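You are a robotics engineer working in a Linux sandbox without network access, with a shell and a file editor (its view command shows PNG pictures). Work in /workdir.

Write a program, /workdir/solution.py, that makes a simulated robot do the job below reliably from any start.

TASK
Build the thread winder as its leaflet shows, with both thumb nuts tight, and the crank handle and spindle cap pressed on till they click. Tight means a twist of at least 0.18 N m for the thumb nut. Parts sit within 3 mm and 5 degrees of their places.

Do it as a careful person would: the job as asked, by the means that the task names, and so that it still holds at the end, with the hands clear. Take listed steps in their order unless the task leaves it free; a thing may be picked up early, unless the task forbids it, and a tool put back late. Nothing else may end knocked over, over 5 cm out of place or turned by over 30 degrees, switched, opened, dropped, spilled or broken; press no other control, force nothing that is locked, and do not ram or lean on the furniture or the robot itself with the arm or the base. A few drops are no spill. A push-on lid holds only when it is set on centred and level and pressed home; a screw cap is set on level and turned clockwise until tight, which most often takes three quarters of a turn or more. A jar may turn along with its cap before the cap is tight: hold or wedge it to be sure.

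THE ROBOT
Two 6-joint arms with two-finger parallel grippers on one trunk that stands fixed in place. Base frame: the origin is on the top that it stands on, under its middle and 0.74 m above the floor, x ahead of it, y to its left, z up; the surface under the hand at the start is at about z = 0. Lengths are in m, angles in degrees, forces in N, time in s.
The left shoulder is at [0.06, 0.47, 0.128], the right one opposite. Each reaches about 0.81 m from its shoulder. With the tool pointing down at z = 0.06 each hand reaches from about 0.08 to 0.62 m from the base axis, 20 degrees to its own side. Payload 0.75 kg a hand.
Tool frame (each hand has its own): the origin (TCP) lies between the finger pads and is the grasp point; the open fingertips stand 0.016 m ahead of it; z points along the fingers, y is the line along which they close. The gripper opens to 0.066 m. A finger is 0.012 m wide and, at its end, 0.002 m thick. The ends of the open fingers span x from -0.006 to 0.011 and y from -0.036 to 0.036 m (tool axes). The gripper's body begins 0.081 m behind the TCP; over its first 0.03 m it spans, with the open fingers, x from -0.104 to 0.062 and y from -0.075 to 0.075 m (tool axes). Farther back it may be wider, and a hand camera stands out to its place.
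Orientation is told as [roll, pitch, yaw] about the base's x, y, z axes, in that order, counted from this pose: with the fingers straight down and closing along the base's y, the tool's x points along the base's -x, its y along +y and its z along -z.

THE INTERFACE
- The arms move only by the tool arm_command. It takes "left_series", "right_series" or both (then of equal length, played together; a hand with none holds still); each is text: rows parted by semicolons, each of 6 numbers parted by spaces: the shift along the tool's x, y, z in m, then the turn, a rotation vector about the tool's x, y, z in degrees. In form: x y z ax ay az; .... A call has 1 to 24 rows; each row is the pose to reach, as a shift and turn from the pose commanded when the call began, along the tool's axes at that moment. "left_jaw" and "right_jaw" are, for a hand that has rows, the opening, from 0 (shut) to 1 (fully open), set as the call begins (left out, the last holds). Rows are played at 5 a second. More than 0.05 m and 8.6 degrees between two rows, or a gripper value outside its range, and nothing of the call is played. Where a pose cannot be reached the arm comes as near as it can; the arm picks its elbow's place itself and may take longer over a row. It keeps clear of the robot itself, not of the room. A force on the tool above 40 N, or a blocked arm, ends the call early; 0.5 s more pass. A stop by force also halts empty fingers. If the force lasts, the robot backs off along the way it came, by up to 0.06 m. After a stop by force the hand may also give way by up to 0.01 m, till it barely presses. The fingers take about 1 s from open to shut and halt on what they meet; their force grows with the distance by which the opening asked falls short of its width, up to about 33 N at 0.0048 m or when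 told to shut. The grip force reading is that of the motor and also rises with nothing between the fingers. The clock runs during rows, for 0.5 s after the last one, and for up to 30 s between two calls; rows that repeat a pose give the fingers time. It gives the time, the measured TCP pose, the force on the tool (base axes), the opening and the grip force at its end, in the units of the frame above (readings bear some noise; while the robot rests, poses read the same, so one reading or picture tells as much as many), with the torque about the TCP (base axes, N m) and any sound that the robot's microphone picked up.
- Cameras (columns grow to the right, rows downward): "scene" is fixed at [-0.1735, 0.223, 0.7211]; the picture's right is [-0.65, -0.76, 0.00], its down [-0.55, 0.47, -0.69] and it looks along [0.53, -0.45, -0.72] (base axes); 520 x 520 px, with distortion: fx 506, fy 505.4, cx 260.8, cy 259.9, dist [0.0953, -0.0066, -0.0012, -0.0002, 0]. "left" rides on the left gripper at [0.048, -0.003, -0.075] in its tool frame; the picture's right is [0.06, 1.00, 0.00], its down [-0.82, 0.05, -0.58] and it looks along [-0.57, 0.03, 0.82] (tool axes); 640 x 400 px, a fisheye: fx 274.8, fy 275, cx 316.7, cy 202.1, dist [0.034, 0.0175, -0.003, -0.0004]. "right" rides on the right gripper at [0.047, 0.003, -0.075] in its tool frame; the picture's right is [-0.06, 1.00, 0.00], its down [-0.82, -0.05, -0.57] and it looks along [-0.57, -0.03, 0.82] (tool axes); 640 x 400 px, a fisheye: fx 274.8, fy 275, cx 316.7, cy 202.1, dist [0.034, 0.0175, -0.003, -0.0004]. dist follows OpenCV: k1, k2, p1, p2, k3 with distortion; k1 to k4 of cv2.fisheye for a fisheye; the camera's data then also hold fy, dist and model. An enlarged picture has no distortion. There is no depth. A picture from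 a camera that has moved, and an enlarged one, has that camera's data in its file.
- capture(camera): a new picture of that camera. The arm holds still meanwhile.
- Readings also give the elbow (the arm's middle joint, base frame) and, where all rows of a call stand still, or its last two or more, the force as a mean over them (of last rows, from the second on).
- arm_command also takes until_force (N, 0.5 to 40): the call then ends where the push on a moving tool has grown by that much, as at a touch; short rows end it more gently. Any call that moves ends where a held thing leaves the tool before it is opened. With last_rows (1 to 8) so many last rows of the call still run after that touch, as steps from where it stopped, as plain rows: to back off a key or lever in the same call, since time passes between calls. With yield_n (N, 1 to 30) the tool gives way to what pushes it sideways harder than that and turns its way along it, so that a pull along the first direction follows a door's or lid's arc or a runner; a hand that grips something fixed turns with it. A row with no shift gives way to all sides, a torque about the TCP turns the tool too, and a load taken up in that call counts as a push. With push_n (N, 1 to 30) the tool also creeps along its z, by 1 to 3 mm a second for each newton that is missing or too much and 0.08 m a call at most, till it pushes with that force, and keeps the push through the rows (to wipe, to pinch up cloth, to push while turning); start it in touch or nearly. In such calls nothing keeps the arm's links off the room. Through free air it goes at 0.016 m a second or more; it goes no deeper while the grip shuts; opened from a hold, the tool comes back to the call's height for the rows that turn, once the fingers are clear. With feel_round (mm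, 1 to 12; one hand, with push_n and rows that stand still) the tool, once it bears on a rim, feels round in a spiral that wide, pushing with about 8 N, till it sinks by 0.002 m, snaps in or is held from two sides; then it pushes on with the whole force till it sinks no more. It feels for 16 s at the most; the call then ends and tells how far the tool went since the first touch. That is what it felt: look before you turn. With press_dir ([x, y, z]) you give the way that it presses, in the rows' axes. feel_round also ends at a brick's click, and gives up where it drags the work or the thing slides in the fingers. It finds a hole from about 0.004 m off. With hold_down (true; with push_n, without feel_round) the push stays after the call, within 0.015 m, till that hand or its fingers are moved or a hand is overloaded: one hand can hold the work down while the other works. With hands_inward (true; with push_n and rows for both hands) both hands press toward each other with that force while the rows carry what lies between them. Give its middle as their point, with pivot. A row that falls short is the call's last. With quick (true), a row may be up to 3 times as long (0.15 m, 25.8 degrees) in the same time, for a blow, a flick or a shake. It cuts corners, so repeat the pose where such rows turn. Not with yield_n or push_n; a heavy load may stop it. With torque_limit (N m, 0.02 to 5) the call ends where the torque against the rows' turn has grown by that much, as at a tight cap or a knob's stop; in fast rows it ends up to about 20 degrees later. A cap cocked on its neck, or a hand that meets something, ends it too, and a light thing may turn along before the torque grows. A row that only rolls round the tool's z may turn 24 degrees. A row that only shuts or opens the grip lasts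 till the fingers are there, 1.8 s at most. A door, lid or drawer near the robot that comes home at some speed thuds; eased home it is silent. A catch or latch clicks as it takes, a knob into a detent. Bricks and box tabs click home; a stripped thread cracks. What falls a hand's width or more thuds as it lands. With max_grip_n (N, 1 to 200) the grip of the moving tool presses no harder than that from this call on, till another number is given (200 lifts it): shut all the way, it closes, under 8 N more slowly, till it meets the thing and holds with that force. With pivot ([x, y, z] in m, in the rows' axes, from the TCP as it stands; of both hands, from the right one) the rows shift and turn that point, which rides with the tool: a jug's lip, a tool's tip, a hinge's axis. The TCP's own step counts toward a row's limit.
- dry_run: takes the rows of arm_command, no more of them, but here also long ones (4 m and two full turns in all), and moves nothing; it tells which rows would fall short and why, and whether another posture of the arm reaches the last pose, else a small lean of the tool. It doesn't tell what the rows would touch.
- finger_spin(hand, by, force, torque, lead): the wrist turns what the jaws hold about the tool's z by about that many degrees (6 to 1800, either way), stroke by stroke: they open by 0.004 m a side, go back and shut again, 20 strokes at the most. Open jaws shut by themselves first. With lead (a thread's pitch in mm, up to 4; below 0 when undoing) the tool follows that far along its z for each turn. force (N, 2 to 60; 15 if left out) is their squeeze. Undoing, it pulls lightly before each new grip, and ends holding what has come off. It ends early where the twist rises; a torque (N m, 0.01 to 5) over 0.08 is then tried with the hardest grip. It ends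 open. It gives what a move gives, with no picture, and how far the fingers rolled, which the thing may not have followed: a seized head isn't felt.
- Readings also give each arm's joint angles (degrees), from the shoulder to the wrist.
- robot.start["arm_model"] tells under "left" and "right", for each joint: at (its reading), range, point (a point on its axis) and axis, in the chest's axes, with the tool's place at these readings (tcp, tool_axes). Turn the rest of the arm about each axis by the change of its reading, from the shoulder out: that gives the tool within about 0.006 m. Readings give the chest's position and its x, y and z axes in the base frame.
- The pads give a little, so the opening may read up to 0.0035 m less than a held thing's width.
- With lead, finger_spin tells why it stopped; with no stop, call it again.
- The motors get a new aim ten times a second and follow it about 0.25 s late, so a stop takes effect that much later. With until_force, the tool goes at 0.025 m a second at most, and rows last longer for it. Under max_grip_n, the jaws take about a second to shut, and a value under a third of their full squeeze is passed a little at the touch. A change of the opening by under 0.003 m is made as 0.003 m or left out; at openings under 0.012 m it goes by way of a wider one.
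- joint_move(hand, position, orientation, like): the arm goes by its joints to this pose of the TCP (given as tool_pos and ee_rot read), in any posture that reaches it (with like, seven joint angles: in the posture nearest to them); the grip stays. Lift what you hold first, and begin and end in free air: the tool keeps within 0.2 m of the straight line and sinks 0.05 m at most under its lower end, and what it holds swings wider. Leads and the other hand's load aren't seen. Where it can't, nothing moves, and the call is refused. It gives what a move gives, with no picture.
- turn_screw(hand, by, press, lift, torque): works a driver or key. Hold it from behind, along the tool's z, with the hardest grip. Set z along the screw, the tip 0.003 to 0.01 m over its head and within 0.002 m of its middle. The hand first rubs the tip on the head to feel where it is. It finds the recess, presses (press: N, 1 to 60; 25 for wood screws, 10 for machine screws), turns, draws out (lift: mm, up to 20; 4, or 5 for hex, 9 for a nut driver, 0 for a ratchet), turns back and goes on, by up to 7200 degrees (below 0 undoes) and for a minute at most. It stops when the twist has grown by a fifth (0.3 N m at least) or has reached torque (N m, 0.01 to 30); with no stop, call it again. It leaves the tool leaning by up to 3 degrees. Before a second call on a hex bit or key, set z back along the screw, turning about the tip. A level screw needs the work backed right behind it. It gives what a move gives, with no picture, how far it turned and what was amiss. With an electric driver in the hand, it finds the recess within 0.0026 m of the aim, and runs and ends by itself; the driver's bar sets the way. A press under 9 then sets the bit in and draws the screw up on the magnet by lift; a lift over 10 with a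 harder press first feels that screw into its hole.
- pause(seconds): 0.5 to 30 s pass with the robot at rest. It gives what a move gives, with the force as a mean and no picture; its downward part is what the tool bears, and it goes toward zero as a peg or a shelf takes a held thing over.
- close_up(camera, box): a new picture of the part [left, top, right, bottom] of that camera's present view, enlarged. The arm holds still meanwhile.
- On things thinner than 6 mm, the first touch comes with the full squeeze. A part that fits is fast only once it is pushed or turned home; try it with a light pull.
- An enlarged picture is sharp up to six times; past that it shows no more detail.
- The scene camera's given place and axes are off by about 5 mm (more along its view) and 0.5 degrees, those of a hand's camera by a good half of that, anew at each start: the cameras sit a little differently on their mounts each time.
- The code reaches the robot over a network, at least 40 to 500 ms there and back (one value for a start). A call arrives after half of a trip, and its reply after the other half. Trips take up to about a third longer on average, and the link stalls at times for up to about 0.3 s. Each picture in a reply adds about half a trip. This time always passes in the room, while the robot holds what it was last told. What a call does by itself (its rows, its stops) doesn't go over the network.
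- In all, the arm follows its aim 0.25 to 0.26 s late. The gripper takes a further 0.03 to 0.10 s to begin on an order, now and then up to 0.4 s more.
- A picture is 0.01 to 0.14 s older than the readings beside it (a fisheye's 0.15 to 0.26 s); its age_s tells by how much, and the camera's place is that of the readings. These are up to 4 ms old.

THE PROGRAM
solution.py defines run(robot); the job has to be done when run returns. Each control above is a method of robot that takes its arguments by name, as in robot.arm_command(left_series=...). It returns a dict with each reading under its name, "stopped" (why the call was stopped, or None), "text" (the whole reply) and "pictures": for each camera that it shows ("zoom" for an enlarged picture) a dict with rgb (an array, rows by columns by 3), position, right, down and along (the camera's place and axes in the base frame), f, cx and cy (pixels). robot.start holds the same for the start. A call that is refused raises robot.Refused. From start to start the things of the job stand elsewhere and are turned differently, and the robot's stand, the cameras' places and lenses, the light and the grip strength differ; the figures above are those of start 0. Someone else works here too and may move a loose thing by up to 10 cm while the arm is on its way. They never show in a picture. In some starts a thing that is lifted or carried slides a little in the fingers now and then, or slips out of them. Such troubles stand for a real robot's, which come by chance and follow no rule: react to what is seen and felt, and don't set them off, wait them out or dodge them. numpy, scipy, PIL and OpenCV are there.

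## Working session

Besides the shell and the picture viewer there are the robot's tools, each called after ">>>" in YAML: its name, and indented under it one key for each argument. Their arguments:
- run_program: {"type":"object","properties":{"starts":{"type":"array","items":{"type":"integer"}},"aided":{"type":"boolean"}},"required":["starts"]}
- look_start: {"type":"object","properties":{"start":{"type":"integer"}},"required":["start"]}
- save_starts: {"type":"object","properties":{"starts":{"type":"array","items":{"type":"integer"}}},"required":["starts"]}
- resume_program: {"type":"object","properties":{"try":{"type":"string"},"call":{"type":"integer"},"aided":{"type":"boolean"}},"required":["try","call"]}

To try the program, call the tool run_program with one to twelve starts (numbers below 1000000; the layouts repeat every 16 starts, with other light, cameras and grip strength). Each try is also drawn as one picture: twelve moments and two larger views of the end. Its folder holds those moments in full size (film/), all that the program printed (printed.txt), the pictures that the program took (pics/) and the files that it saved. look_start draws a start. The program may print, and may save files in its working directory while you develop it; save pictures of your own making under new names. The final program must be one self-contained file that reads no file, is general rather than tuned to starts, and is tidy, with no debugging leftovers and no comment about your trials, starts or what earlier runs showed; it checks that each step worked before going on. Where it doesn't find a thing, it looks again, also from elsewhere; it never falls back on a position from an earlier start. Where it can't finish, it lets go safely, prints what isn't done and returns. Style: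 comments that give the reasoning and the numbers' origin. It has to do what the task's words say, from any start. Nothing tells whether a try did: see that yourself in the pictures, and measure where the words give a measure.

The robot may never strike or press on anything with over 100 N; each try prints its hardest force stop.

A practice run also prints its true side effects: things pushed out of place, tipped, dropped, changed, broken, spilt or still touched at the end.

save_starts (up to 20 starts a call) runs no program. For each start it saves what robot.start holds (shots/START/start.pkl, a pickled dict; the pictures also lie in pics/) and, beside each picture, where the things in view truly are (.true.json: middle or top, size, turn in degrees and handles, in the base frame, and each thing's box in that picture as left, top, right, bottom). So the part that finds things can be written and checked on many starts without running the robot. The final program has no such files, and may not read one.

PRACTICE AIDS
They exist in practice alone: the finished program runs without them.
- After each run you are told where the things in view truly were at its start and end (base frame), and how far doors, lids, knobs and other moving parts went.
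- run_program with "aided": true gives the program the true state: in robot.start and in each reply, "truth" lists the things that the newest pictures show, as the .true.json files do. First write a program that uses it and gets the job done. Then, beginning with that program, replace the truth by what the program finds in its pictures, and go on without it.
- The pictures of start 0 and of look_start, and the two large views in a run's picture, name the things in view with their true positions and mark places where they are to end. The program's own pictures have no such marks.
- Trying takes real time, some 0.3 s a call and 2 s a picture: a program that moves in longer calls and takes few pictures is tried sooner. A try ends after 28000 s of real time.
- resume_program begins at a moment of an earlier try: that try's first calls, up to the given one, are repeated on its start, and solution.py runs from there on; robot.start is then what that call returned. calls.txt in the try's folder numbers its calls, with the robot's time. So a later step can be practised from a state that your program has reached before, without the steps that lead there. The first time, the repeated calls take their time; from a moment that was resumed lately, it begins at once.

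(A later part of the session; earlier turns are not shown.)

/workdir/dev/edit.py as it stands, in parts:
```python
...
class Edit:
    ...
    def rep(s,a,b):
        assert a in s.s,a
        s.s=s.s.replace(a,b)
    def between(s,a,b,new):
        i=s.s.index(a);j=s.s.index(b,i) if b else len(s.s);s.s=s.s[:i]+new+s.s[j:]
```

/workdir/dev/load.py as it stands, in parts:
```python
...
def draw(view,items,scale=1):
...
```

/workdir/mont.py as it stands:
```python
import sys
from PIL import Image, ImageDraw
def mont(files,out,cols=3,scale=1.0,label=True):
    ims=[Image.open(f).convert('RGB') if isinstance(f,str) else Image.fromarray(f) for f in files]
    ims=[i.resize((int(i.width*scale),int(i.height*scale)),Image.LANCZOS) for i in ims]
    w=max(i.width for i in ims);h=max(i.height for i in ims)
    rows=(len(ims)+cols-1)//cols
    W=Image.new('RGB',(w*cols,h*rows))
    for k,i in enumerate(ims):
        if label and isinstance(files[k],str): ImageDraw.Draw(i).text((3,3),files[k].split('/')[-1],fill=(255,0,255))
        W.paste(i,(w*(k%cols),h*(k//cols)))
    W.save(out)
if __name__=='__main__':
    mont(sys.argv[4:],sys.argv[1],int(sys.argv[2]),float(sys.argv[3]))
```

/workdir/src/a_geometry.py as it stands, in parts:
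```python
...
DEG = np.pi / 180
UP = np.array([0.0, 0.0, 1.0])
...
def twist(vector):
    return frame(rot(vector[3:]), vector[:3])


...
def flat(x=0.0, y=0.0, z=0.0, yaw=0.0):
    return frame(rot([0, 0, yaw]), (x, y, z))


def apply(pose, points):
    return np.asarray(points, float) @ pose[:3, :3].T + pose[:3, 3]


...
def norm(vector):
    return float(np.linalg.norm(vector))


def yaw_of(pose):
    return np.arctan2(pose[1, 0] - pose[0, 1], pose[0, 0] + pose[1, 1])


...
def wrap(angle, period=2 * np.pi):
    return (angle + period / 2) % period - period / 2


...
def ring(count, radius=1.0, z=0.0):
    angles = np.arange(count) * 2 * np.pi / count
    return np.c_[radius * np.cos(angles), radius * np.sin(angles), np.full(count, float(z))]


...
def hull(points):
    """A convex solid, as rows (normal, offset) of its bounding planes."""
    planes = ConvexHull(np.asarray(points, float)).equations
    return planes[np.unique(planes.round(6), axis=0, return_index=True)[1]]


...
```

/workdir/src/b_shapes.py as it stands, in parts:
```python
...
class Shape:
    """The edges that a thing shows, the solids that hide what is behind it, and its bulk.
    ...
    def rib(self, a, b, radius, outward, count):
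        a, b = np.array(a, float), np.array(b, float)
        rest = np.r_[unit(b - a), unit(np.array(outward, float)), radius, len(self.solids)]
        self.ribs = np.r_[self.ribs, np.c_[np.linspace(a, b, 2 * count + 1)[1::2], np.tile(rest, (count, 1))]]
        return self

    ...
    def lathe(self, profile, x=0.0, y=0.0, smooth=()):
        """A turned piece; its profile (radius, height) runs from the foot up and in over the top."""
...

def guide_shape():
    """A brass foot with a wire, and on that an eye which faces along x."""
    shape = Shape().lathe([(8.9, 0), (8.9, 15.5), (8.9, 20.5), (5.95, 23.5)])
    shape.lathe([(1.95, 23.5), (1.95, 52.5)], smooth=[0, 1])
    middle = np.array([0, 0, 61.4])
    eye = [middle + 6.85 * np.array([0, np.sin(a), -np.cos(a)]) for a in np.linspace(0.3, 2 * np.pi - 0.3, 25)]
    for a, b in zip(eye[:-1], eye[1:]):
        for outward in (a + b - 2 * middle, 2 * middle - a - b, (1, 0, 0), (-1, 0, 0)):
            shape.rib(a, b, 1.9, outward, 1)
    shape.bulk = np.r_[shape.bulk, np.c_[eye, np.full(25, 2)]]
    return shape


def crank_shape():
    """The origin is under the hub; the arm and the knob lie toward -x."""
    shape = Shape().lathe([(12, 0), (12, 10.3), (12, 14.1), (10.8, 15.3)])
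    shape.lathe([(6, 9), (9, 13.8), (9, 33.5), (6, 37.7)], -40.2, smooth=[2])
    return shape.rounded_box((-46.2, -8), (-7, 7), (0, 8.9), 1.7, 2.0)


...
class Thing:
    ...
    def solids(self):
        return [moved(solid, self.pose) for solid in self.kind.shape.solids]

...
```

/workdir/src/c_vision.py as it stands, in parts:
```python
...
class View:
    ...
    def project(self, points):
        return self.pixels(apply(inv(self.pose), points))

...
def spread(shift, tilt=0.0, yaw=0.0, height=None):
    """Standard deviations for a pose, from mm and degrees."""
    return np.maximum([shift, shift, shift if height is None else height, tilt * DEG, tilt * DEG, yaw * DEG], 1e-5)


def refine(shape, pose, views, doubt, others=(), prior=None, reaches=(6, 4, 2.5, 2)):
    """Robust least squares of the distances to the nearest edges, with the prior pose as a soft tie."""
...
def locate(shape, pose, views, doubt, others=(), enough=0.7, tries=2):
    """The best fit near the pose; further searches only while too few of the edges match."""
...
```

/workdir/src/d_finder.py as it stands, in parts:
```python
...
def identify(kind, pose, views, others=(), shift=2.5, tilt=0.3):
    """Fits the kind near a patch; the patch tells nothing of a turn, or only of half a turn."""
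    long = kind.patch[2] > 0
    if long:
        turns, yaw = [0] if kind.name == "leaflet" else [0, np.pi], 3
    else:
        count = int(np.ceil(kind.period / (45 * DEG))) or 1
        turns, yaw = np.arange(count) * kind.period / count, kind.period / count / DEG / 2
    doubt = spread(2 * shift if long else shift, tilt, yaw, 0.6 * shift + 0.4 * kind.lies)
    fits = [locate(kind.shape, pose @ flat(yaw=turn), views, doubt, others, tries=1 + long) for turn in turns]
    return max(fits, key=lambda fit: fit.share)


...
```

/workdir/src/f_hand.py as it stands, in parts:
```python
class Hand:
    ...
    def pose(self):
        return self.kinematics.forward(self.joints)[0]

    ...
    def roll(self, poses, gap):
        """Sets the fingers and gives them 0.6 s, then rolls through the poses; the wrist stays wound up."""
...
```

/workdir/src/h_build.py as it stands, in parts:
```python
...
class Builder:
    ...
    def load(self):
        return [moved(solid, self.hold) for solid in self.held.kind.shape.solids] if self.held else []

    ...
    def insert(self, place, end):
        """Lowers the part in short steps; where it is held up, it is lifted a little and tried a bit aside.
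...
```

```bash
cd /workdir; cat dev/devtools.py dev/common.py dev/load.py show.sh; cat /tmp/t.py; ls dev runs | head -120; nproc
```

```text
# development helpers that the built development program gets in front
import sys,pickle,time,os
sys.path.insert(0,'/workdir')
import numpy as np, cv2
np.set_printoptions(suppress=True,linewidth=220,precision=2)
_LOG=open('log.txt','a');_N=[0]
def log(*a): print(*a,file=_LOG,flush=True)
def vec(T): return untwist(T)*[1,1,1,1/DEG,1/DEG,1/DEG]
def snap(tag,views,items):
    _N[0]+=1;os.makedirs('fits',exist_ok=True)
    for i,view in enumerate(views):
        img=np.ascontiguousarray(view.rgb.copy())
        for it in items:
            P,uv,n=outline(view,it[0],it[1],it[2] if len(it)>2 else ())
            if len(P)==0: continue
            d,c=nearest_edges(view,uv,n,2)
            for u,dd,cc in zip(uv,d,c):
                cv2.circle(img,tuple(int(v) for v in u*16),12,(0,255,0) if abs(dd)<0.8 and cc>0.25 else (255,0,255),-1,cv2.LINE_AA,4)
        cv2.imwrite('fits/%03d_%d_%s.png'%(_N[0],i,tag.replace(' ','_')),img[...,::-1])
    log('    snap',_N[0],tag)
NAMES={'winder base':'base','large red gear':'red gear','white gear':'white gear','green spindle gear':'green gear','bridge plate':'bridge','spacer sleeve':'sleeve','empty yellow core':'core','thread guide':'thread guide','tension disc':'tension disc','teal thread spool':'spool','thumb nut':'thumb nut','crank handle':'crank','spindle cap':'cap'}
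def true_things(truth):
    out=[]
    for t in truth:
        if t['name'] not in NAMES: continue
        k=NAMES[t['name']];T=flat(t['centre'][0]*1000,t['centre'][1]*1000,t['foot_top_z'][0]*1000,t['yaw']*DEG)
        if k=='white gear': T=T@flat(yaw=11.25*DEG)
        if k=='crank': T=T@flat(18.6)
        out.append((k,T))
    return out
class Counter:
    """wraps the robot to count its calls and to log true moves"""
    def __init__(s,robot,n=0): s.__dict__.update(robot=robot,n=n,start=robot.start,Refused=robot.Refused,last={},busy=None,truth=None)
    def __getattr__(s,name):
        f=getattr(s.robot,name)
        def call(**k):
            r=f(**k);s.n+=1
            if r.get('truth'):
                s.truth=r['truth'];groups={}
                for t in r['truth']: groups.setdefault(NAMES.get(t['name'],t['name']),[]).append(np.array(t['centre'])*1000)
                for k_,cs in groups.items():
                    old=s.last.setdefault(k_,[]);free=list(range(len(old)));new=[]
                    for c in cs:
                        near=[i for i in free if norm(c-old[i])<(1.5 if k_=='base' else 4)]
                        if near: free.remove(near[0])
                        else: new.append(c)
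                    for c in new:
                        if len(old)<(2 if k_ in('sleeve','thumb nut','tension disc') else 1): old.append(c);continue
                        if not free: continue
                        i=min(free,key=lambda i:norm(c-old[i]));free.remove(i)
                        if k_!=s.busy or (abs(c[2]-old[i][2])<1.5 and norm(c-old[i])>8 and not s.builder.held): log('  TRUE MOVE',k_,old[i].round(),'->',c.round(),'call',s.n)
                        old[i]=c
            return r
        return call
def extra(reply): return [l for l in reply['text'].split('\n') if not l.startswith(('time_s','left_','right_','chest','right joints allow','truth','stops so far'))]
def slidelog(b):
    t=b.hand.robot.truth
    if not t or not b.held: return
    c=apply(b.hand.pose@b.hold,(0,0,b.held.kind.height/2));T=[x for x in t if NAMES.get(x['name'])==b.held.kind.name]
    if not T: return
    x=min(T,key=lambda x:norm(np.array(x['centre'])*1000-c));d=x['centre'][2]*1000-b.hand.pose[2,3]
    key=(id(b.grasp),);old=b.__dict__.get('_sl')
    if old and old[0]==key and abs(d-old[1])>2.5: log('  SLIDE',b.held.kind.name,'%.1f'%(d-old[1]),'true',x['centre'],x.get('foot_top_z'),'call',b.hand.robot.n,'gap',b.hand.gap)
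    b._sl=(key,d,b.grasp)

def save(b,robot,places,k):
    st=dict(things=[(t.kind.name,t.pose,t.fitted) for t in b.things],hand={k:v for k,v in b.hand.__dict__.items() if k in('sag','slack','aim','aim_known','clicks')},cal={k:v for k,v in b.hand.calibration.__dict__.items() if k!='kinematics'},start=b.start0,n=robot.n,k=k,
        places=[(b.things.index(p.thing),p.end) if p.thing in b.things else None for p in places])
    st['start']=dict(st['start'],pictures={'right':dict(st['start']['pictures']['right'],rgb=np.zeros((400,640,1),np.uint8))})
    pickle.dump(st,open('state%s.pkl'%k,'wb'))
    log('=== step',k,places[k].kind.name if k<15 else 'end','call',robot.n,'t',b.hand.reply['time_s'],'cpu %.0f'%time.process_time())
def fresh(robot):
    robot=Counter(robot);b=Builder(robot);b.start0=robot.start
    robot.joint_move(hand='left',position=[0.2,0.4,0.28],orientation=[0,0,0])
    b.calibrate();b.survey()
    return robot,b,leaflet_steps(),0
def resumed(robot,path):
    st=pickle.load(open(path,'rb'));now=robot.start;robot=Counter(robot,st['n']);robot.start=st['start'];b=Builder(robot);b.start0=st['start']
    b.hand.take(now);b.hand.__dict__.update(st['hand']);b.hand.calibration.__dict__.update(st['cal'])
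    b.things=[Thing(KINDS[n],T,f) for n,T,f in st['things']];places=leaflet_steps()
    for p,x in zip(places,st['places']):
        if x: p.thing,p.end=b.things[x[0]],x[1]
    return robot,b,places,st['k']
def judge(truth,places):
    if not truth: return 'no truth'
    T=true_things(truth);B=[p for k,p in T if k=='base'][0];out=[]
    for p in places:
        xy=p.xy if p.host=='base' else PINS[p.host][:2]
        z=p.seat+(0 if p.host=='base' else 17.8);c=[inv(B@flat(*xy,z))@q for k,q in T if k==p.kind.name]
        if not c: out.append(p.kind.name+' unseen');continue
        e=min(c,key=lambda e:norm(e[:3,3]));yaw=0 if p.yaw is None or 'gear' in p.kind.name else wrap(yaw_of(e)-p.yaw,p.kind.period)/DEG
        if norm(e[:3,3])>1.5 or abs(yaw)>2.5: out.append('%s %s yaw %.0f'%(p.kind.name,e[:3,3].round(1),yaw))
    return '; '.join(out) or 'all within 1.5 mm'
def dev_run(robot,resume=None,steps=range(15)):
    import traceback
    robot,b,places,k0=resumed(robot,resume) if resume else fresh(robot)
    robot.builder=b
    try:
        for k in [k for k in steps if k>=k0]:
            save(b,robot,places,k);robot.busy=places[k].kind.name
            b.mount(places[k])
        save(b,robot,places,15)
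    except Exception: log(traceback.format_exc());print('failed',traceback.format_exc()[-150:])
    try:
        b.travel(posed(*LOOKOUTS[0]),66,150);b.hand.look(None)
        res=judge(robot.truth,[places[k] for k in steps]);log('JUDGE',res);print(res)
    except Exception: log(traceback.format_exc())
# dev helper: executes the source parts into the caller's namespace
import glob,pickle,sys,time,json
sys.path.insert(0,'/workdir')
for _f in sorted(glob.glob('/workdir/src/[a-z]_*.py')): exec(compile(open(_f).read(),_f,'exec'))
from mont import mont
def log(*a): print(*a)
def snap(*a): pass
np.set_printoptions(suppress=True,linewidth=200,precision=2)
def draw(view,items,scale=1):
    img=cv2.resize(view.rgb,None,fx=scale,fy=scale,interpolation=cv2.INTER_CUBIC)
    for it in items:
        P,uv,n=outline(view,it[0],it[1],it[2] if len(it)>2 else ())
        if len(P)==0: continue
        d,c=nearest_edges(view,uv,n,2)
        for u,dd,cc in zip(uv,d,c):
            cv2.circle(img,tuple(int(v) for v in ((u+0.5)*scale-0.5)*16),12,(0,255,0) if abs(dd)<0.8 and cc>0.25 else (255,0,255),-1,cv2.LINE_AA,4)
    return img
NAMES={'winder base':'base','large red gear':'red gear','white gear':'white gear','green spindle gear':'green gear','bridge plate':'bridge','spacer sleeve':'sleeve','empty yellow core':'core','thread guide':'thread guide','tension disc':'tension disc','teal thread spool':'spool','thumb nut':'thumb nut','crank handle':'crank','spindle cap':'cap'}
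def true_things(truth):
    out=[]
    for t in truth:
        if t['name'] not in NAMES: continue
        k=NAMES[t['name']];T=flat(t['centre'][0]*1000,t['centre'][1]*1000,t['foot_top_z'][0]*1000,t['yaw']*DEG)
        if k=='crank': T=T@flat(18.6)
        out.append((k,T))
    return out
def vec(T): return untwist(T)*[1,1,1,1/DEG,1/DEG,1/DEG]
def scatter(x,y,c=None,title='',size=(520,400),rad=2):
    x,y=np.asarray(x,float),np.asarray(y,float);c=np.zeros(len(x)) if c is None else np.asarray(c,float)
    W,H=size;img=np.full((H,W,3),255,np.uint8)
    def ticks(a,b):
        s=10**np.floor(np.log10((b-a+1e-9)/4));s*=[k for k in (1,2,5,10) if (b-a)/(s*k)<9][0];return np.arange(np.ceil(a/s)*s,b+1e-9,s)
    X=lambda v:int(45+(v-x.min())/(np.ptp(x)+1e-9)*(W-60));Y=lambda v:int(H-25-(v-y.min())/(np.ptp(y)+1e-9)*(H-50))
    for t in ticks(x.min(),x.max()): cv2.line(img,(X(t),20),(X(t),H-20),(225,225,225));cv2.putText(img,'%g'%round(t,4),(X(t)-10,H-6),0,0.38,(0,0,0))
    for t in ticks(y.min(),y.max()): cv2.line(img,(40,Y(t)),(W,Y(t)),(225,225,225));cv2.putText(img,'%g'%round(t,4),(2,Y(t)+4),0,0.38,(0,0,0))
    col=cv2.applyColorMap(np.uint8(255*(c-c.min())/(np.ptp(c)+1e-9))[:,None],cv2.COLORMAP_JET)[:,0,::-1]
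    for a,b,k in zip(x,y,col): cv2.circle(img,(X(a),Y(b)),rad,tuple(int(v) for v in k),-1,cv2.LINE_AA)
    cv2.putText(img,title+' (blue %.3g..red %.3g)'%(c.min(),c.max()),(45,13),0,0.42,(0,0,0));return img
def cal_view(run,n,st,gap=None):
    """the calibrated view of picture n of a run, and the tool's pose"""
    f=glob.glob(f'{run}/pics/{n:03d}_*.png')[0];j=json.load(open(f[:-4]+'.json'));j['rgb']=cv2.imread(f)[...,::-1].copy();v=View(j)
    K=Kinematics(st['start'],'right');p0=st['start']['pictures']['right'];c=st['cal']
    h=Hand.__new__(Hand);h.kinematics=K;h.clicks=0;h.take(st['start']);m0=inv(K.forward(h.read)[0])@View(p0).pose
    w=glob.glob(f'{run}/pics/*_right.json')
    if j.get('model')!='fisheye':
        # an enlarged picture looks the same way as the camera
        pass
    T=v.pose@inv(m0);dx,dy,_=apply(T,(0,0,-200))-K.points[0];b=np.arctan2(dy,dx)
    q=K.solve(T,np.array([b,0.5,1.1,0,1.6,wrap(b-yaw_of(T@frame(DOWN)))]));tool=K.forward(q+c['offsets'])[0];v.pose=tool@c['mount']
    if gap is not None: v.fingers=[moved(s,tool) for s in finger_shape(gap).solids]
    return v,tool
def pictures_of(run):
    """call number -> (kind, picture number), matched from the end"""
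    calls=[(int(l.split()[0]),l.split()[-1]) for l in open(run+'/calls.txt') if l.split()[-1] in('capture','close_up')]
    files=sorted(int(f.split('/')[-1].split('_')[0]) for f in glob.glob(run+'/pics/*.png') if f.endswith(('_zoom.png','_right.png')))
    return {c:(k,n) for (c,k),n in zip(calls[::-1],files[::-1])}
#!/bin/bash
# show.sh dir : the main events of a log
grep -E "^=== step 15|TROUBLE|TRUE MOVE|SLIDE|JUDGE|Error|stopped in|missing \['" $1/log.txt | sed 's/  */ /g' | cut -c1-${2:-150} | head -${3:-25}
exec(open('/workdir/dev/load.py').read())
D=pickle.load(open('dev/guides.pkl','rb'))
def gs(R=7.0,r=1.9,zc=61.4,n=3):
    shape = Shape().lathe([(8.9, 0), (8.9, 15.5), (8.9, 20.5), (5.95, 23.5)])
    shape.lathe([(1.95, 23.5), (1.95, 52.5)], smooth=[0, 1])
    middle = np.array([0, 0, zc])
    eye = middle + ring(12,R)[:,[2,1,0]]
    for a, b in zip(eye, np.roll(eye,1,0)):
        for outward in (a + b - 2 * middle, 2 * middle - a - b, (1, 0, 0), (-1, 0, 0)):
            shape.rib(a, b, r, outward, n)
    return shape

rng=np.random.default_rng(0)
for n,reaches,step in ((3,(6,4,2.5,2),5),(5,(6,4,2.5,2),5),(5,(12,6,4,2.5,2),6)):
  S=gs(6.93,1.9,61.25,n);E=[];t0=time.time()
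  for s,tag,v,P,T in D:
    f=refine(S,P,[v],spread(1,1,3,1.5));d=spread(1,1,3,1.5)
    wrong=locate(S,f.pose@flat(yaw=rng.uniform(0.2,2.9)),[v],d)
    fs=[refine(S,wrong.pose@flat(yaw=y*DEG),[v],d,reaches=reaches) for y in range(0,180,step)]
    g=max(fs,key=lambda f:f.share);e=[wrap(yaw_of(inv(T)@x.pose),np.pi)/DEG for x in fs]
    E.append((wrap(yaw_of(inv(T)@g.pose),np.pi)/DEG,g.share,g.share-max(x.share for x,k in zip(fs,e) if abs(k)>5)))
  E=np.array(E);print(n,reaches,'%.1fs'%((time.time()-t0)/24));print(' err',E[:,0].round(1));print(' share',E[:,1]);print(' margin',E[:,2])
dev:
__pycache__
calib.pkl
common.py
devtools.py
e1.py
edit.py
fitarm.py
geo.py
guides.pkl
kin.py
layouts48.pkl
layouts56.pkl
lib0.py
load.py
models0.py
models1.py
par1.pkl
par2.pkl
probe.pkl
probe2.pkl
probe3.pkl
r1.py
r2.py
scenes.py
selfc.py
survey.pkl
surveys.py
util.py

runs:
002_start1
003_start1
004_start2
005_start5
006_start5
007_start5
008_start0
008_start2
008_start5
008_start7
009_start2
009_start3
009_start5
009_start6
010_start2
010_start3
010_start5
010_start6
011_start2
011_start5
012_start5
013_start5
014_start16
014_start17
014_start18
014_start19
014_start20
014_start21
014_start22
014_start23
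015_start0
016_start0
017_start0
018_start0
019_start0
020_start0
021_start0
021_start3
022_start0
023_start0
024_start0
025_start0
026_start0
027_start0
028_start0
029_start0
030_start0
031_start0
032_start0
033_start0
034_start0
035_start32
035_start33
035_start34
035_start35
035_start36
035_start37
035_start38
035_start39
036_start40
036_start41
036_start42
036_start43
036_start44
036_start45
036_start46
036_start47
037_start48
037_start49
037_start50
037_start51
037_start52
037_start53
037_start54
037_start55
038_start56
038_start57
038_start58
038_start59
038_start60
038_start61
038_start62
038_start63
039_start64
039_start65
040_start64
040_start65
041_start64
042_start66
2
```

```bash
cd /workdir; cat > /tmp/t.py <<'EOF'
exec(open('/workdir/dev/load.py').read())
D=pickle.load(open('dev/guides.pkl','rb'))
ims=[]
for s,tag,v,P,T in D:
    img=v.rgb.copy();img=np.ascontiguousarray(img)
    px=v.project(apply(P,[(0,0,0),(0,0,70),(0,0,35)]))
    c=px[1]*0.75+px[0]*0.25
    h=max(90,int(norm(px[0]-px[1])*0.8))
    x0,y0=int(c[0]-h),int(c[1]-h)
    M=np.array([[130/h,0,-x0*130/h],[0,130/h,-y0*130/h]])
    im=cv2.warpAffine(img,M,(260,260))
    eye=inv(P)@v.pose
    az=np.arctan2(eye[1,3],eye[0,3])/DEG;el=np.arctan2(eye[2,3]-61,np.hypot(eye[0,3],eye[1,3]))/DEG
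    cv2.putText(im,'%d %s az%.0f el%.0f d%.0f'%(s,tag,az,el,norm(eye[:3,3]-(0,0,61))),(2,12),0,0.42,(255,0,0))
    ims.append(im)
G=np.vstack([np.hstack(ims[i:i+6]) for i in range(0,24,6)])
cv2.imwrite('/tmp/a.png',G[...,::-1]);print(v.rgb.shape)
EOF
python3 /tmp/t.py
```

```text
(640, 640, 3)
```

View /tmp/a.png

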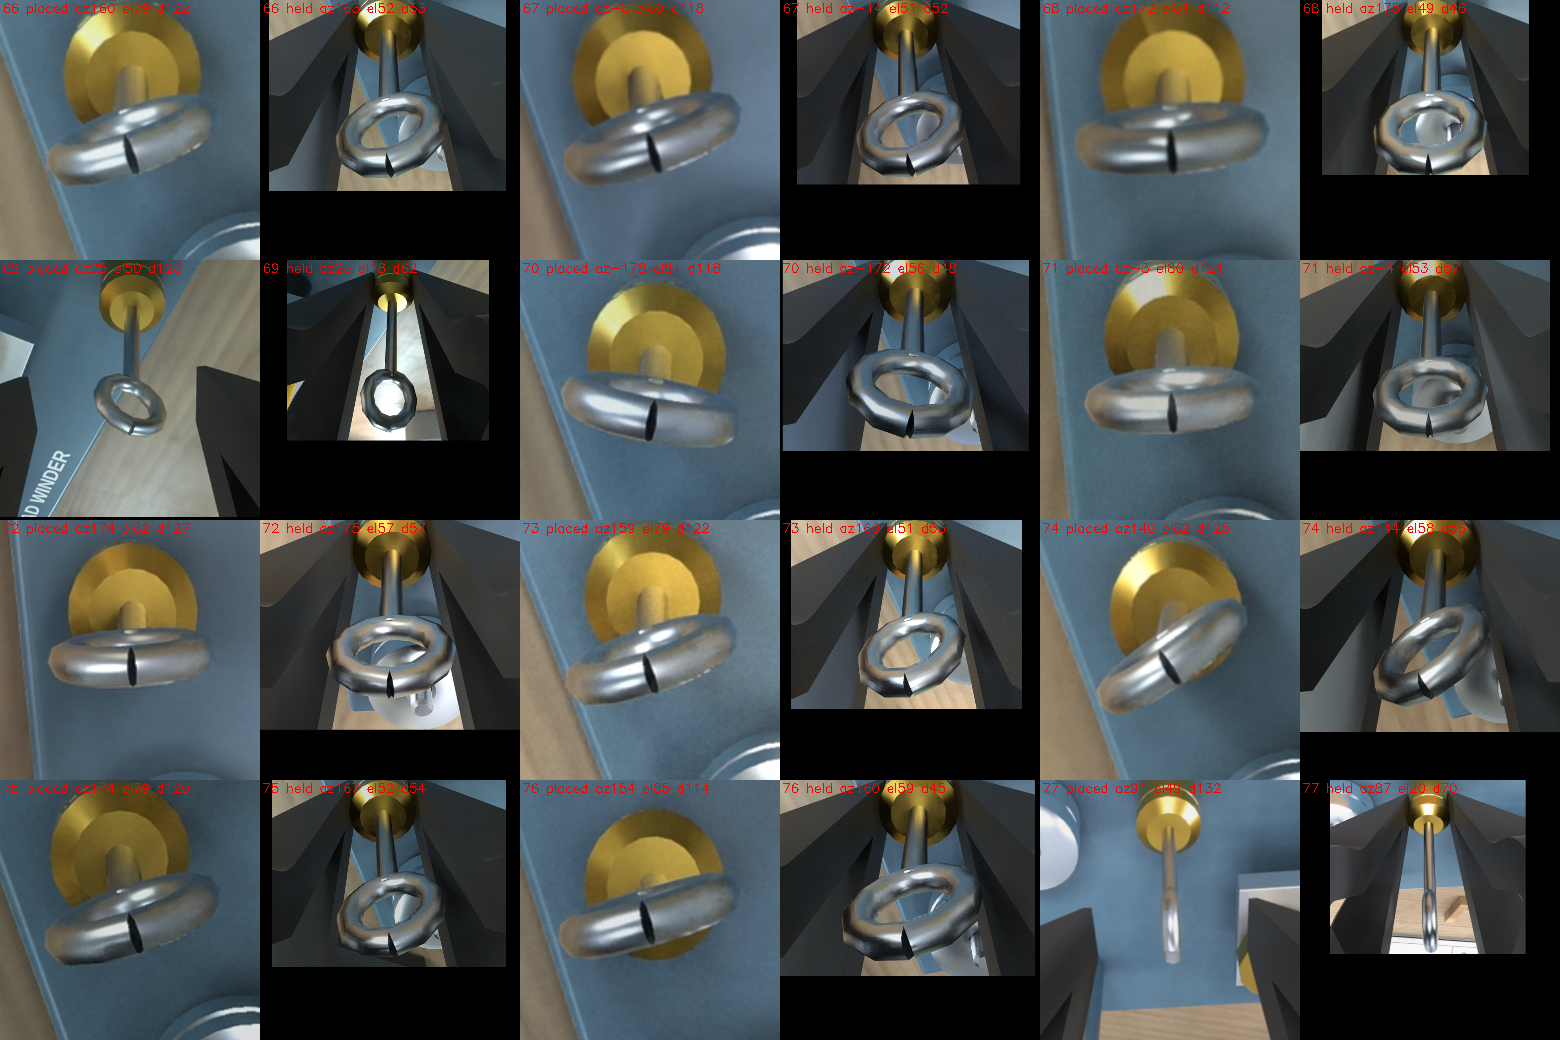

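```bash
cd /workdir; cat > /tmp/t.py <<'EOF'
exec(open('/workdir/dev/load.py').read())
D=pickle.load(open('dev/guides.pkl','rb'))
def gs(R=6.93,r=1.9,zc=61.25,n=4,k=0.92):
    shape = Shape().lathe([(8.9, 0), (8.9, 15.5), (8.9, 20.5), (5.95, 23.5)])
    shape.lathe([(1.95, 23.5), (1.95, 52.5)], smooth=[0, 1])
    middle = np.array([0, 0, zc])
    outs = ring(12)[:,[2,1,0]]
    sec = ring(8, r*k)
    for u, v in zip(outs, np.roll(outs,1,0)):
        a,b=middle+R*u,middle+R*v
        for outward in (u+v, -u-v, (1, 0, 0), (-1, 0, 0)):
            shape.rib(a, b, r, outward, n)
        shape.solids.append(hull([middle+(R+s)*w+(t,0,0) for w in (u,v) for s,t,_ in sec]))
    return shape
if __name__=='__main__':
  rng=np.random.default_rng(0)
  for n,step in ((4,15),):
    S=gs(n=n);E=[];t0=time.time();ims=[]
    for s,tag,v,P,T in D:
      d=spread(1,1.5,6,1.5)
      f=refine(S,P@flat(yaw=yaw_of(inv(P)@T)),[v],d);f=locate(S,f.pose,[v],d)
      start=f.pose@twist(rng.normal(size=6)*spread(1,1,0,1))@flat(yaw=rng.uniform(0,3.14))
      fs=[locate(S,start@flat(yaw=y*DEG),[v],d,tries=1) for y in range(0,180,step)]
      g=max(fs,key=lambda f:f.share);e=[wrap(yaw_of(inv(T)@x.pose),np.pi)/DEG for x in fs]
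      E.append((wrap(yaw_of(inv(T)@g.pose),np.pi)/DEG,g.share,g.share-max([x.share for x,k in zip(fs,e) if abs(k)>5]),f.share,sum(abs(k)<4 for k in e)))
      ims.append(cv2.resize(draw(v,[(S,g.pose)]),(390,390),interpolation=cv2.INTER_AREA))
    E=np.array(E);print(n,'%.1fs'%((time.time()-t0)/24));print(' err',E[:,0].round(1));print(' share',E[:,1]);print(' margin',E[:,2]);print(' true',E[:,3]);print(E[:,4])
    G=np.vstack([np.hstack(ims[i:i+4]) for i in range(0,12,4)])
    cv2.imwrite('/tmp/a.png',G[...,::-1])
EOF
python3 /tmp/t.py
```

```text
4 1.1s
 err [ 0.6  0.9  0.5 -1.   0.   1.8 -0.5  1.  -0.2  1.2  0.3  1.5 -1.   0.8  0.   1.3 -0.7 -1.  -0.1  0.1  0.1 -0.2 -2.7 -1.5]
 share [0.81 0.7  0.81 0.7  0.75 0.71 0.87 0.83 0.79 0.71 0.78 0.68 0.78 0.73 0.84 0.74 0.83 0.74 0.78 0.79 0.87 0.72 0.72 0.73]
 margin [0.23 0.01 0.1  0.03 0.06 0.03 0.14 0.08 0.15 0.09 0.21 0.02 0.14 0.08 0.17 0.06 0.19 0.15 0.12 0.06 0.15 0.   0.06 0.09]
 true [0.8  0.66 0.81 0.76 0.74 0.7  0.85 0.83 0.82 0.72 0.78 0.69 0.75 0.72 0.82 0.76 0.82 0.72 0.77 0.75 0.84 0.76 0.73 0.72]
[1. 2. 2. 2. 2. 2. 3. 2. 1. 2. 2. 2. 2. 3. 2. 3. 1. 2. 1. 3. 2. 2. 2. 3.]
```

View /tmp/a.png

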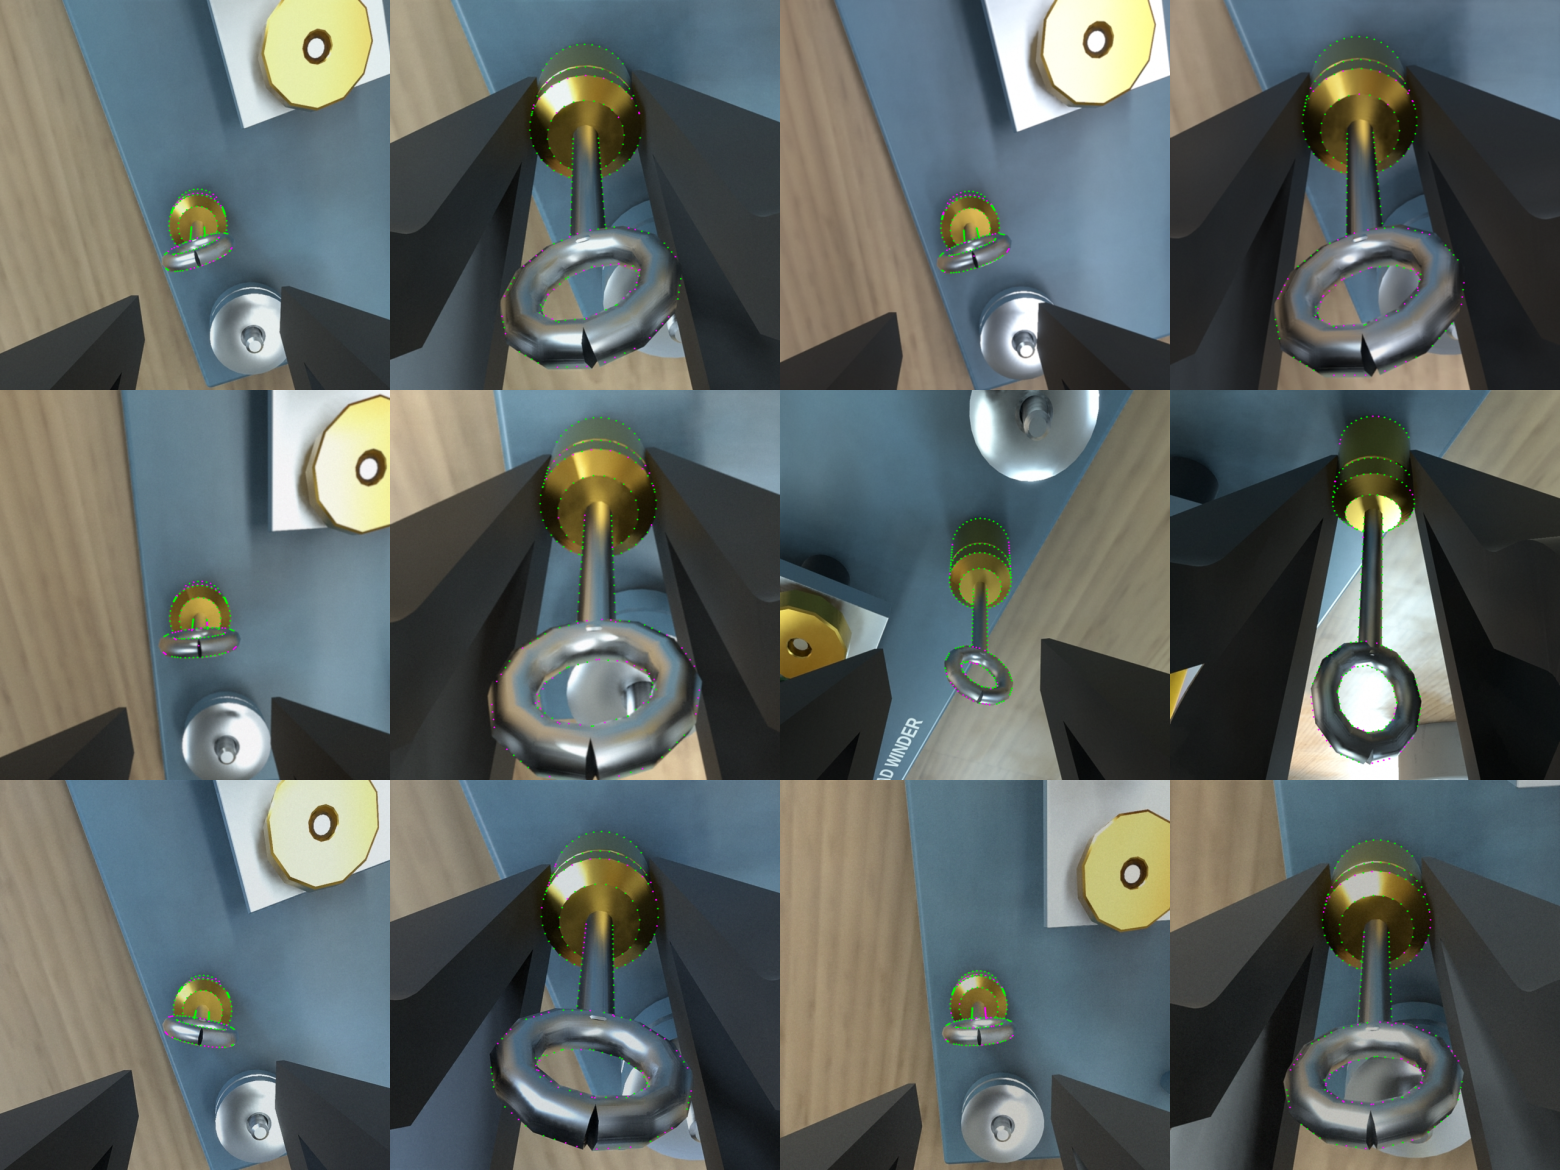

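```bash
cd /workdir; cat > /tmp/p.py <<'EOF'
import sys;sys.path.insert(0,'dev')
from edit import Edit
with Edit('b_shapes.py') as e:
    e.between('def guide_shape():','def crank_shape():','''def guide_shape():
    """A brass foot with a wire, and on that a twelve-sided eye which faces along x."""
    shape = Shape().lathe([(8.9, 0), (8.9, 15.5), (8.9, 20.5), (5.95, 23.5)])
    shape.lathe([(1.95, 23.5), (1.95, 52.5)], smooth=[0, 1])
    middle, spokes = 61.25 * UP, ring(12)[:, ::-1]
    for u, v in zip(spokes, np.roll(spokes, 1, 0)):
        for outward in (u + v, -u - v, (1, 0, 0), (-1, 0, 0)):
            shape.rib(middle + 6.93 * u, middle + 6.93 * v, 1.9, outward, 4)
        shape.solids.append(hull([middle + (6.93 + r) * spoke + (x, 0, 0) for spoke in (u, v) for r, x, _ in ring(8, 1.75)]))
    shape.bulk = np.r_[shape.bulk, np.c_[middle + 6.93 * spokes, np.full(12, 2)]]
    return shape


''')
with Edit('d_finder.py') as e:
    e.rep('''        count = int(np.ceil(kind.period / (45 * DEG))) or 1
''','''        # The guide's thin eye draws a fit in only from close by.
        count = int(np.ceil(kind.period / (15 if kind.name == "thread guide" else 45) / DEG - 0.01)) or 1
''')
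EOF
python3 /tmp/p.py; cat dev/edit.py; grep -n "def crank_shape" -A2 -B4 src/b_shapes.py
for s in 72 74 75; do echo == $s; grep -n -E "^=== step|TRUE MOVE|placed sleeve|  down \[" runs/043_start$s/log.txt | sed -n '1,200p' | awk '/step 3 /,/step 7 /' | cut -c1-150; done
```

```text
# tiny patch helper: with Edit(path) as e: e.rep(a,b); e.between(a,b,new)
class Edit:
    def __init__(s,p): s.p='/workdir/src/'+p if '/' not in p else p;s.s=open(s.p).read()
    def __enter__(s): return s
    def __exit__(s,t,*a):
        if t is None: open(s.p,'w').write(s.s)
    def rep(s,a,b):
        assert a in s.s,a
        s.s=s.s.replace(a,b)
    def between(s,a,b,new):
        i=s.s.index(a);j=s.s.index(b,i) if b else len(s.s);s.s=s.s[:i]+new+s.s[j:]
166-    shape.bulk = np.r_[shape.bulk, np.c_[middle + 6.93 * spokes, np.full(12, 2)]]
167-    return shape
168-
169-
170:def crank_shape():
171-    """The origin is under the hub; the arm and the knob lie toward -x."""
172-    shape = Shape().lathe([(12, 0), (12, 10.3), (12, 14.1), (10.8, 15.3)])
== 72
201:=== step 3 sleeve call 153 t 220.7 cpu 29
225:  TRUE MOVE sleeve [179. -55.  75.] -> [192. -83.  75.] call 170
254:  down [ 0.42  0.01 -0.15 -0.11 -0.3   0.04]
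261:  placed sleeve [0.33 0.2  0.43 0.25 0.25 0.04]
262:=== step 4 sleeve call 191 t 274.8 cpu 35
322:  down [-0.5  -1.32  0.7  -2.65  2.04  0.26]
329:  placed sleeve [ 0.03 -0.48  0.78  0.33  0.13  0.26]
330:=== step 5 bridge call 233 t 333.7 cpu 42
377:  down [-0.21 -0.1  -1.15 -0.18 -0.07  0.11]
386:=== step 6 thumb nut call 272 t 387.0 cpu 45
432:  down [ 0.66  0.05  7.45  0.   -6.23 -0.74]
683:=== step 7 thumb nut call 446 t 740.9 cpu 51
== 74
181:=== step 3 sleeve call 135 t 246.4 cpu 30
202:  TRUE MOVE sleeve [251. -65.  74.] -> [252. -80.  74.] call 149
230:  down [-0.27  0.17  0.45  0.24  0.47  0.03]
237:  placed sleeve [-0.03  0.04  0.71 -0.1   0.06  0.03]
238:=== step 4 sleeve call 170 t 315.7 cpu 38
300:  down [-1.08 -0.29  1.29  0.05  2.96 -0.1 ]
307:  placed sleeve [-0.4  -0.05  0.58  0.25 -0.37 -0.1 ]
308:=== step 5 bridge call 217 t 400.0 cpu 46
328:  TRUE MOVE bridge [ 288. -175.  132.] -> [ 262. -179.  133.] call 230
353:  down [-1.81  1.03 -0.51 -0.   -0.23  0.02]
361:=== step 6 thumb nut call 250 t 458.6 cpu 49
390:  TRUE MOVE thumb nut [255. -67.  72.] -> [251. -81.  72.] call 270
405:  down [-0.   -0.31  6.75  0.03  0.07  0.24]
627:  TRUE MOVE sleeve [249. -82.  28.] -> [249. -82.  24.] call 408
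652:=== step 7 thumb nut call 421 t 864.5 cpu 56
== 75
231:=== step 3 sleeve call 175 t 284.7 cpu 48
285:  down [ 0.5   0.21 -0.31  0.17 -0.13 -0.07]
292:  placed sleeve [ 0.1  -0.16  1.44  0.31  0.13 -0.07]
293:=== step 4 sleeve call 214 t 339.9 cpu 54
362:  down [-1.71 -1.37  0.79 -3.06  1.92  0.35]
369:  placed sleeve [-0.29 -0.35  0.66  0.57  0.04  0.35]
370:=== step 5 bridge call 260 t 408.4 cpu 64
416:  down [-0.83 -0.25  0.13  0.1  -0.11  0.1 ]
424:=== step 6 thumb nut call 295 t 458.2 cpu 66
460:  down [-0.12  0.22  6.36  0.17  0.    0.  ]
691:  TRUE MOVE sleeve [ 234. -112.   28.] -> [ 234. -112.   24.] call 458
712:=== step 7 thumb nut call 468 t 802.6 cpu 72
```

```bash
cd /workdir; for d in runs/04[23]_*; do echo "== $d $(grep 'choose crank' $d/log.txt | tail -1 | sed 's/  */ /g' | cut -c40-110)"; grep -E "placed (crank|cap)|JUDGE" $d/log.txt | sed 's/  */ /g' | cut -c1-150 | tr '\n' '|'; echo; done
```

```text
== runs/042_start66 ,end,src,dst [ 1. -8. 90. 0. 13.97 13.74] at [ 201.91 -523.96 -0.74]
 placed crank [ 0.27 0.34 2.07 -0.78 -3.52 -0.46]| placed crank [-0.41 0.41 -0.13 -0.18 -0.58 -0.39]| placed cap [-0.42 -1.18 1.81 0.59 -0.42 0.05]| placed cap [-0.79 -1.8 0.33 0.82 -0.6 0.05]|JUDGE core [-0.9 -0.4 1.2] yaw 0; tension disc [-1. -1.4 0. ] yaw 0; spool [-1.1 -2. 0. ] yaw 0|
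== runs/042_start67 n,end,src,dst [ 1. 0. 135. 0. 13.93 13.94] at [ 329.02 -522.98 -0.37]
 placed crank [ 0.6 -0.03 5.41 -6.12 -4.83 1.06]| placed crank [-0.09 0.24 -0.36 0.14 0.1 3.78]| placed cap [-0.48 0. 2.24 -0.4 -0.42 0.19]| placed cap [-0.8 -0.42 0.78 -0.3 -0.62 0.18]|JUDGE crank [ 0.4 -0.1 0.2] yaw 3; spool [-1.2 -1. 0. ] yaw 0|
== runs/042_start68 ,end,src,dst [0. 0. 0. 0. 8.12 7.86] at [ 216.77 -538.2 -0.44]
 placed crank [-0.28 0.3 1.53 0.23 -3.59 -0.57]| placed crank [-0.55 -0.1 0.63 0.3 -0.28 -0.56]| placed cap [-0.41 -1.05 1.42 0.49 -0.36 -0.02]| placed cap [-0.25 -0.94 0.14 0.47 -0.28 -0.02]|JUDGE all within 1.5 mm|
== runs/042_start69 ,end,src,dst [ 1. -15. 120. 0. 14. 13.83] at [ 169.43 -498.17 -0.75]
 placed crank [ 0.07 0.11 2.01 -0.89 -2.36 -0.04]| placed crank [ 0.03 0.1 -0.65 -0.12 -0.23 -0.18]| placed cap [ 0.15 -0.19 1.8 0.27 -0.35 0.06]| placed cap [ 0.64 -0.07 0.53 0.13 -0.21 0.06]|JUDGE core [-1.1 -0.7 1.2] yaw 0; thread guide [-1.6 -0.7 0. ] yaw 0; spool [-1.3 -1. 0. ] yaw 0|
== runs/043_start70 ,end,src,dst [ 1. 0. 120. 0. 13.92 13.83] at [ 182.67 -457.61 0.25]
 placed crank [ 1.51 -0.11 2.4 -2.19 -2.35 0.12]| placed crank [ 0.99 -0.04 0.36 0.14 0.16 0.34]| placed cap [ 0.38 -0.98 1.66 0.16 0.09 0.21]| placed cap [ 0.67 -1.68 0.53 0.6 0.43 0.21]|JUDGE thread guide [-1. -0.3 0. ] yaw -29|
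== runs/043_start71 ,end,src,dst [ 0. 0. 180. 0. 8.39 8.45] at [ 238.03 -461.32 0.72]
 placed crank [-1.47 0.01 2.06 -0. -4.4 -0.18]| placed crank [-2.26 0.03 0.72 -0.17 -0.58 -0.23]| placed cap [ 0.34 -0.06 1.79 0.61 0.22 -0.12]| placed cap [ 0.71 -0.35 0.59 0.73 0.45 -0.13]|JUDGE tension disc [-1.7 -0.5 0. ] yaw 0; spool [-1.2 -1. 0. ] yaw 0|
== runs/043_start72 ,end,src,dst [ 0. -15. 0. 0. 11.52 8.17] at [ 224.28 -472.44 -0.07]
 placed crank [ 0.46 -0.6 1.66 0.94 -2.5 -0.35]| placed crank [ 0.14 -0.55 -1.14 0.7 0.19 1.86]| placed cap [ 0.58 -0.15 2.1 0.07 -0.13 -0.09]|JUDGE cap [-0.9 0.1 1.7] yaw 0; tension disc [-0.6 1.4 0. ] yaw 0; spool [-2.2 -0.1 0. ] yaw 0|
== runs/043_start73 ,end,src,dst [ 1. 0. 120. 0. 13.82 13.83] at [ 241.95 -490.69 -1.11]
 placed crank [ 0.29 -0.19 1.54 -1.2 -3.17 1.35]| placed crank [ 0. -0.57 -0.48 0.13 0.09 1.03]| placed cap [-0.48 -0.52 1.14 0.07 -0.77 0.06]| placed cap [-1.1 -1.44 0.09 0.31 -0.72 0.05]|JUDGE sleeve [ 0.1 -1.7 0. ] yaw 0; thumb nut [ 0.1 -1.7 0.4] yaw 0; core [-1.2 -0. 1.2] yaw 0; crank [ 0.4 -1.8 0.2] yaw 1; tension disc [-1.2 1. 0. |
== runs/043_start74 ,end,src,dst [ 1. 0. 135. 0. 13.99 13.95] at [ 195.26 -474.23 -0.95]
 placed crank [ 0.1 0.1 1.07 -1.19 -3.02 -0.46]| placed crank [ 0.66 0.19 -0.79 -0.24 0.17 -0.5 ]| placed cap [-0.31 -1.06 1.49 0.68 -0.46 0.03]| placed cap [-0.41 -1.16 0.47 0.89 -0.15 0.03]|JUDGE sleeve [-0.1 -1.6 0. ] yaw 0; thumb nut [-0.1 -1.6 0.4] yaw 0; core [-1. 0.3 1.2] yaw 0; thread guide [-1. 0.5 0. ] yaw 14; spool [-1.5 0.3 0. ]|
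== runs/043_start75 ,end,src,dst [ 1. 0. 105. 0. 14. 13.73] at [ 203.46 -502.75 0.41]
 placed crank [-0.38 0.17 1.8 -0.59 -3.2 0.34]| placed crank [-0.71 0.08 0.22 -0.13 -0.4 0.27]| placed cap [-1.81 -0.29 0.74 0.34 -0.92 0.18]|JUDGE core [-1.2 -0. 1.2] yaw 0; thread guide [-1.5 -0.2 0. ] yaw -1|
== runs/043_start76 ,end,src,dst [ 1. 0. 135. 0. 13.96 13.91] at [ 203.9 -458.55 -0.03]
 placed crank [ 0.22 0.2 1.42 -0.82 -2.93 -0.44]| placed crank [-0.17 0.22 -0.1 -0.01 -0. -1.14]| placed cap [ 0.4 -0.06 1.81 -0.35 -0.17 0.01]| placed cap [ 0.68 -0.1 0.47 -0.19 0.03 0.01]|JUDGE all within 1.5 mm|
== runs/043_start77 ,end,src,dst [ 1. 0. 90. 0. 11.97 13.74] at [ 202.99 -491.61 0.59]
 placed crank [-0.2 0.82 1.17 0.89 -3.79 -1.46]| placed crank [-0.7 0.78 -0.83 -0. -0.78 -1.63]| placed cap [ 0.13 -0.53 1.68 0.2 -0.3 -0.2 ]| placed cap [ 0.33 -0.6 0.81 0.21 -0.3 -0.2 ]|JUDGE core [-0.3 -0.9 1.2] yaw 0; spool [-0.9 -1.8 0. ] yaw 0|
```

```bash
cd /workdir; ls start0/pics; ls runs/043_start72 | head -30; cat runs/043_start72/printed.txt
```

```text
000_left.json
000_left.png
000_right.json
000_right.png
000_scene.json
000_scene.png
calls.txt
film
film.png
fits
log.txt
pics
printed.txt
solution.py
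state0.pkl
state1.pkl
state10.pkl
state11.pkl
state12.pkl
state13.pkl
state14.pkl
state15.pkl
state2.pkl
state3.pkl
state4.pkl
state5.pkl
state6.pkl
state7.pkl
state8.pkl
state9.pkl
spool: the spool does not sit right
cap [-0.9  0.1  1.7] yaw 0; tension disc [-0.6  1.4  0. ] yaw 0; spool [-2.2 -0.1  0. ] yaw 0
```

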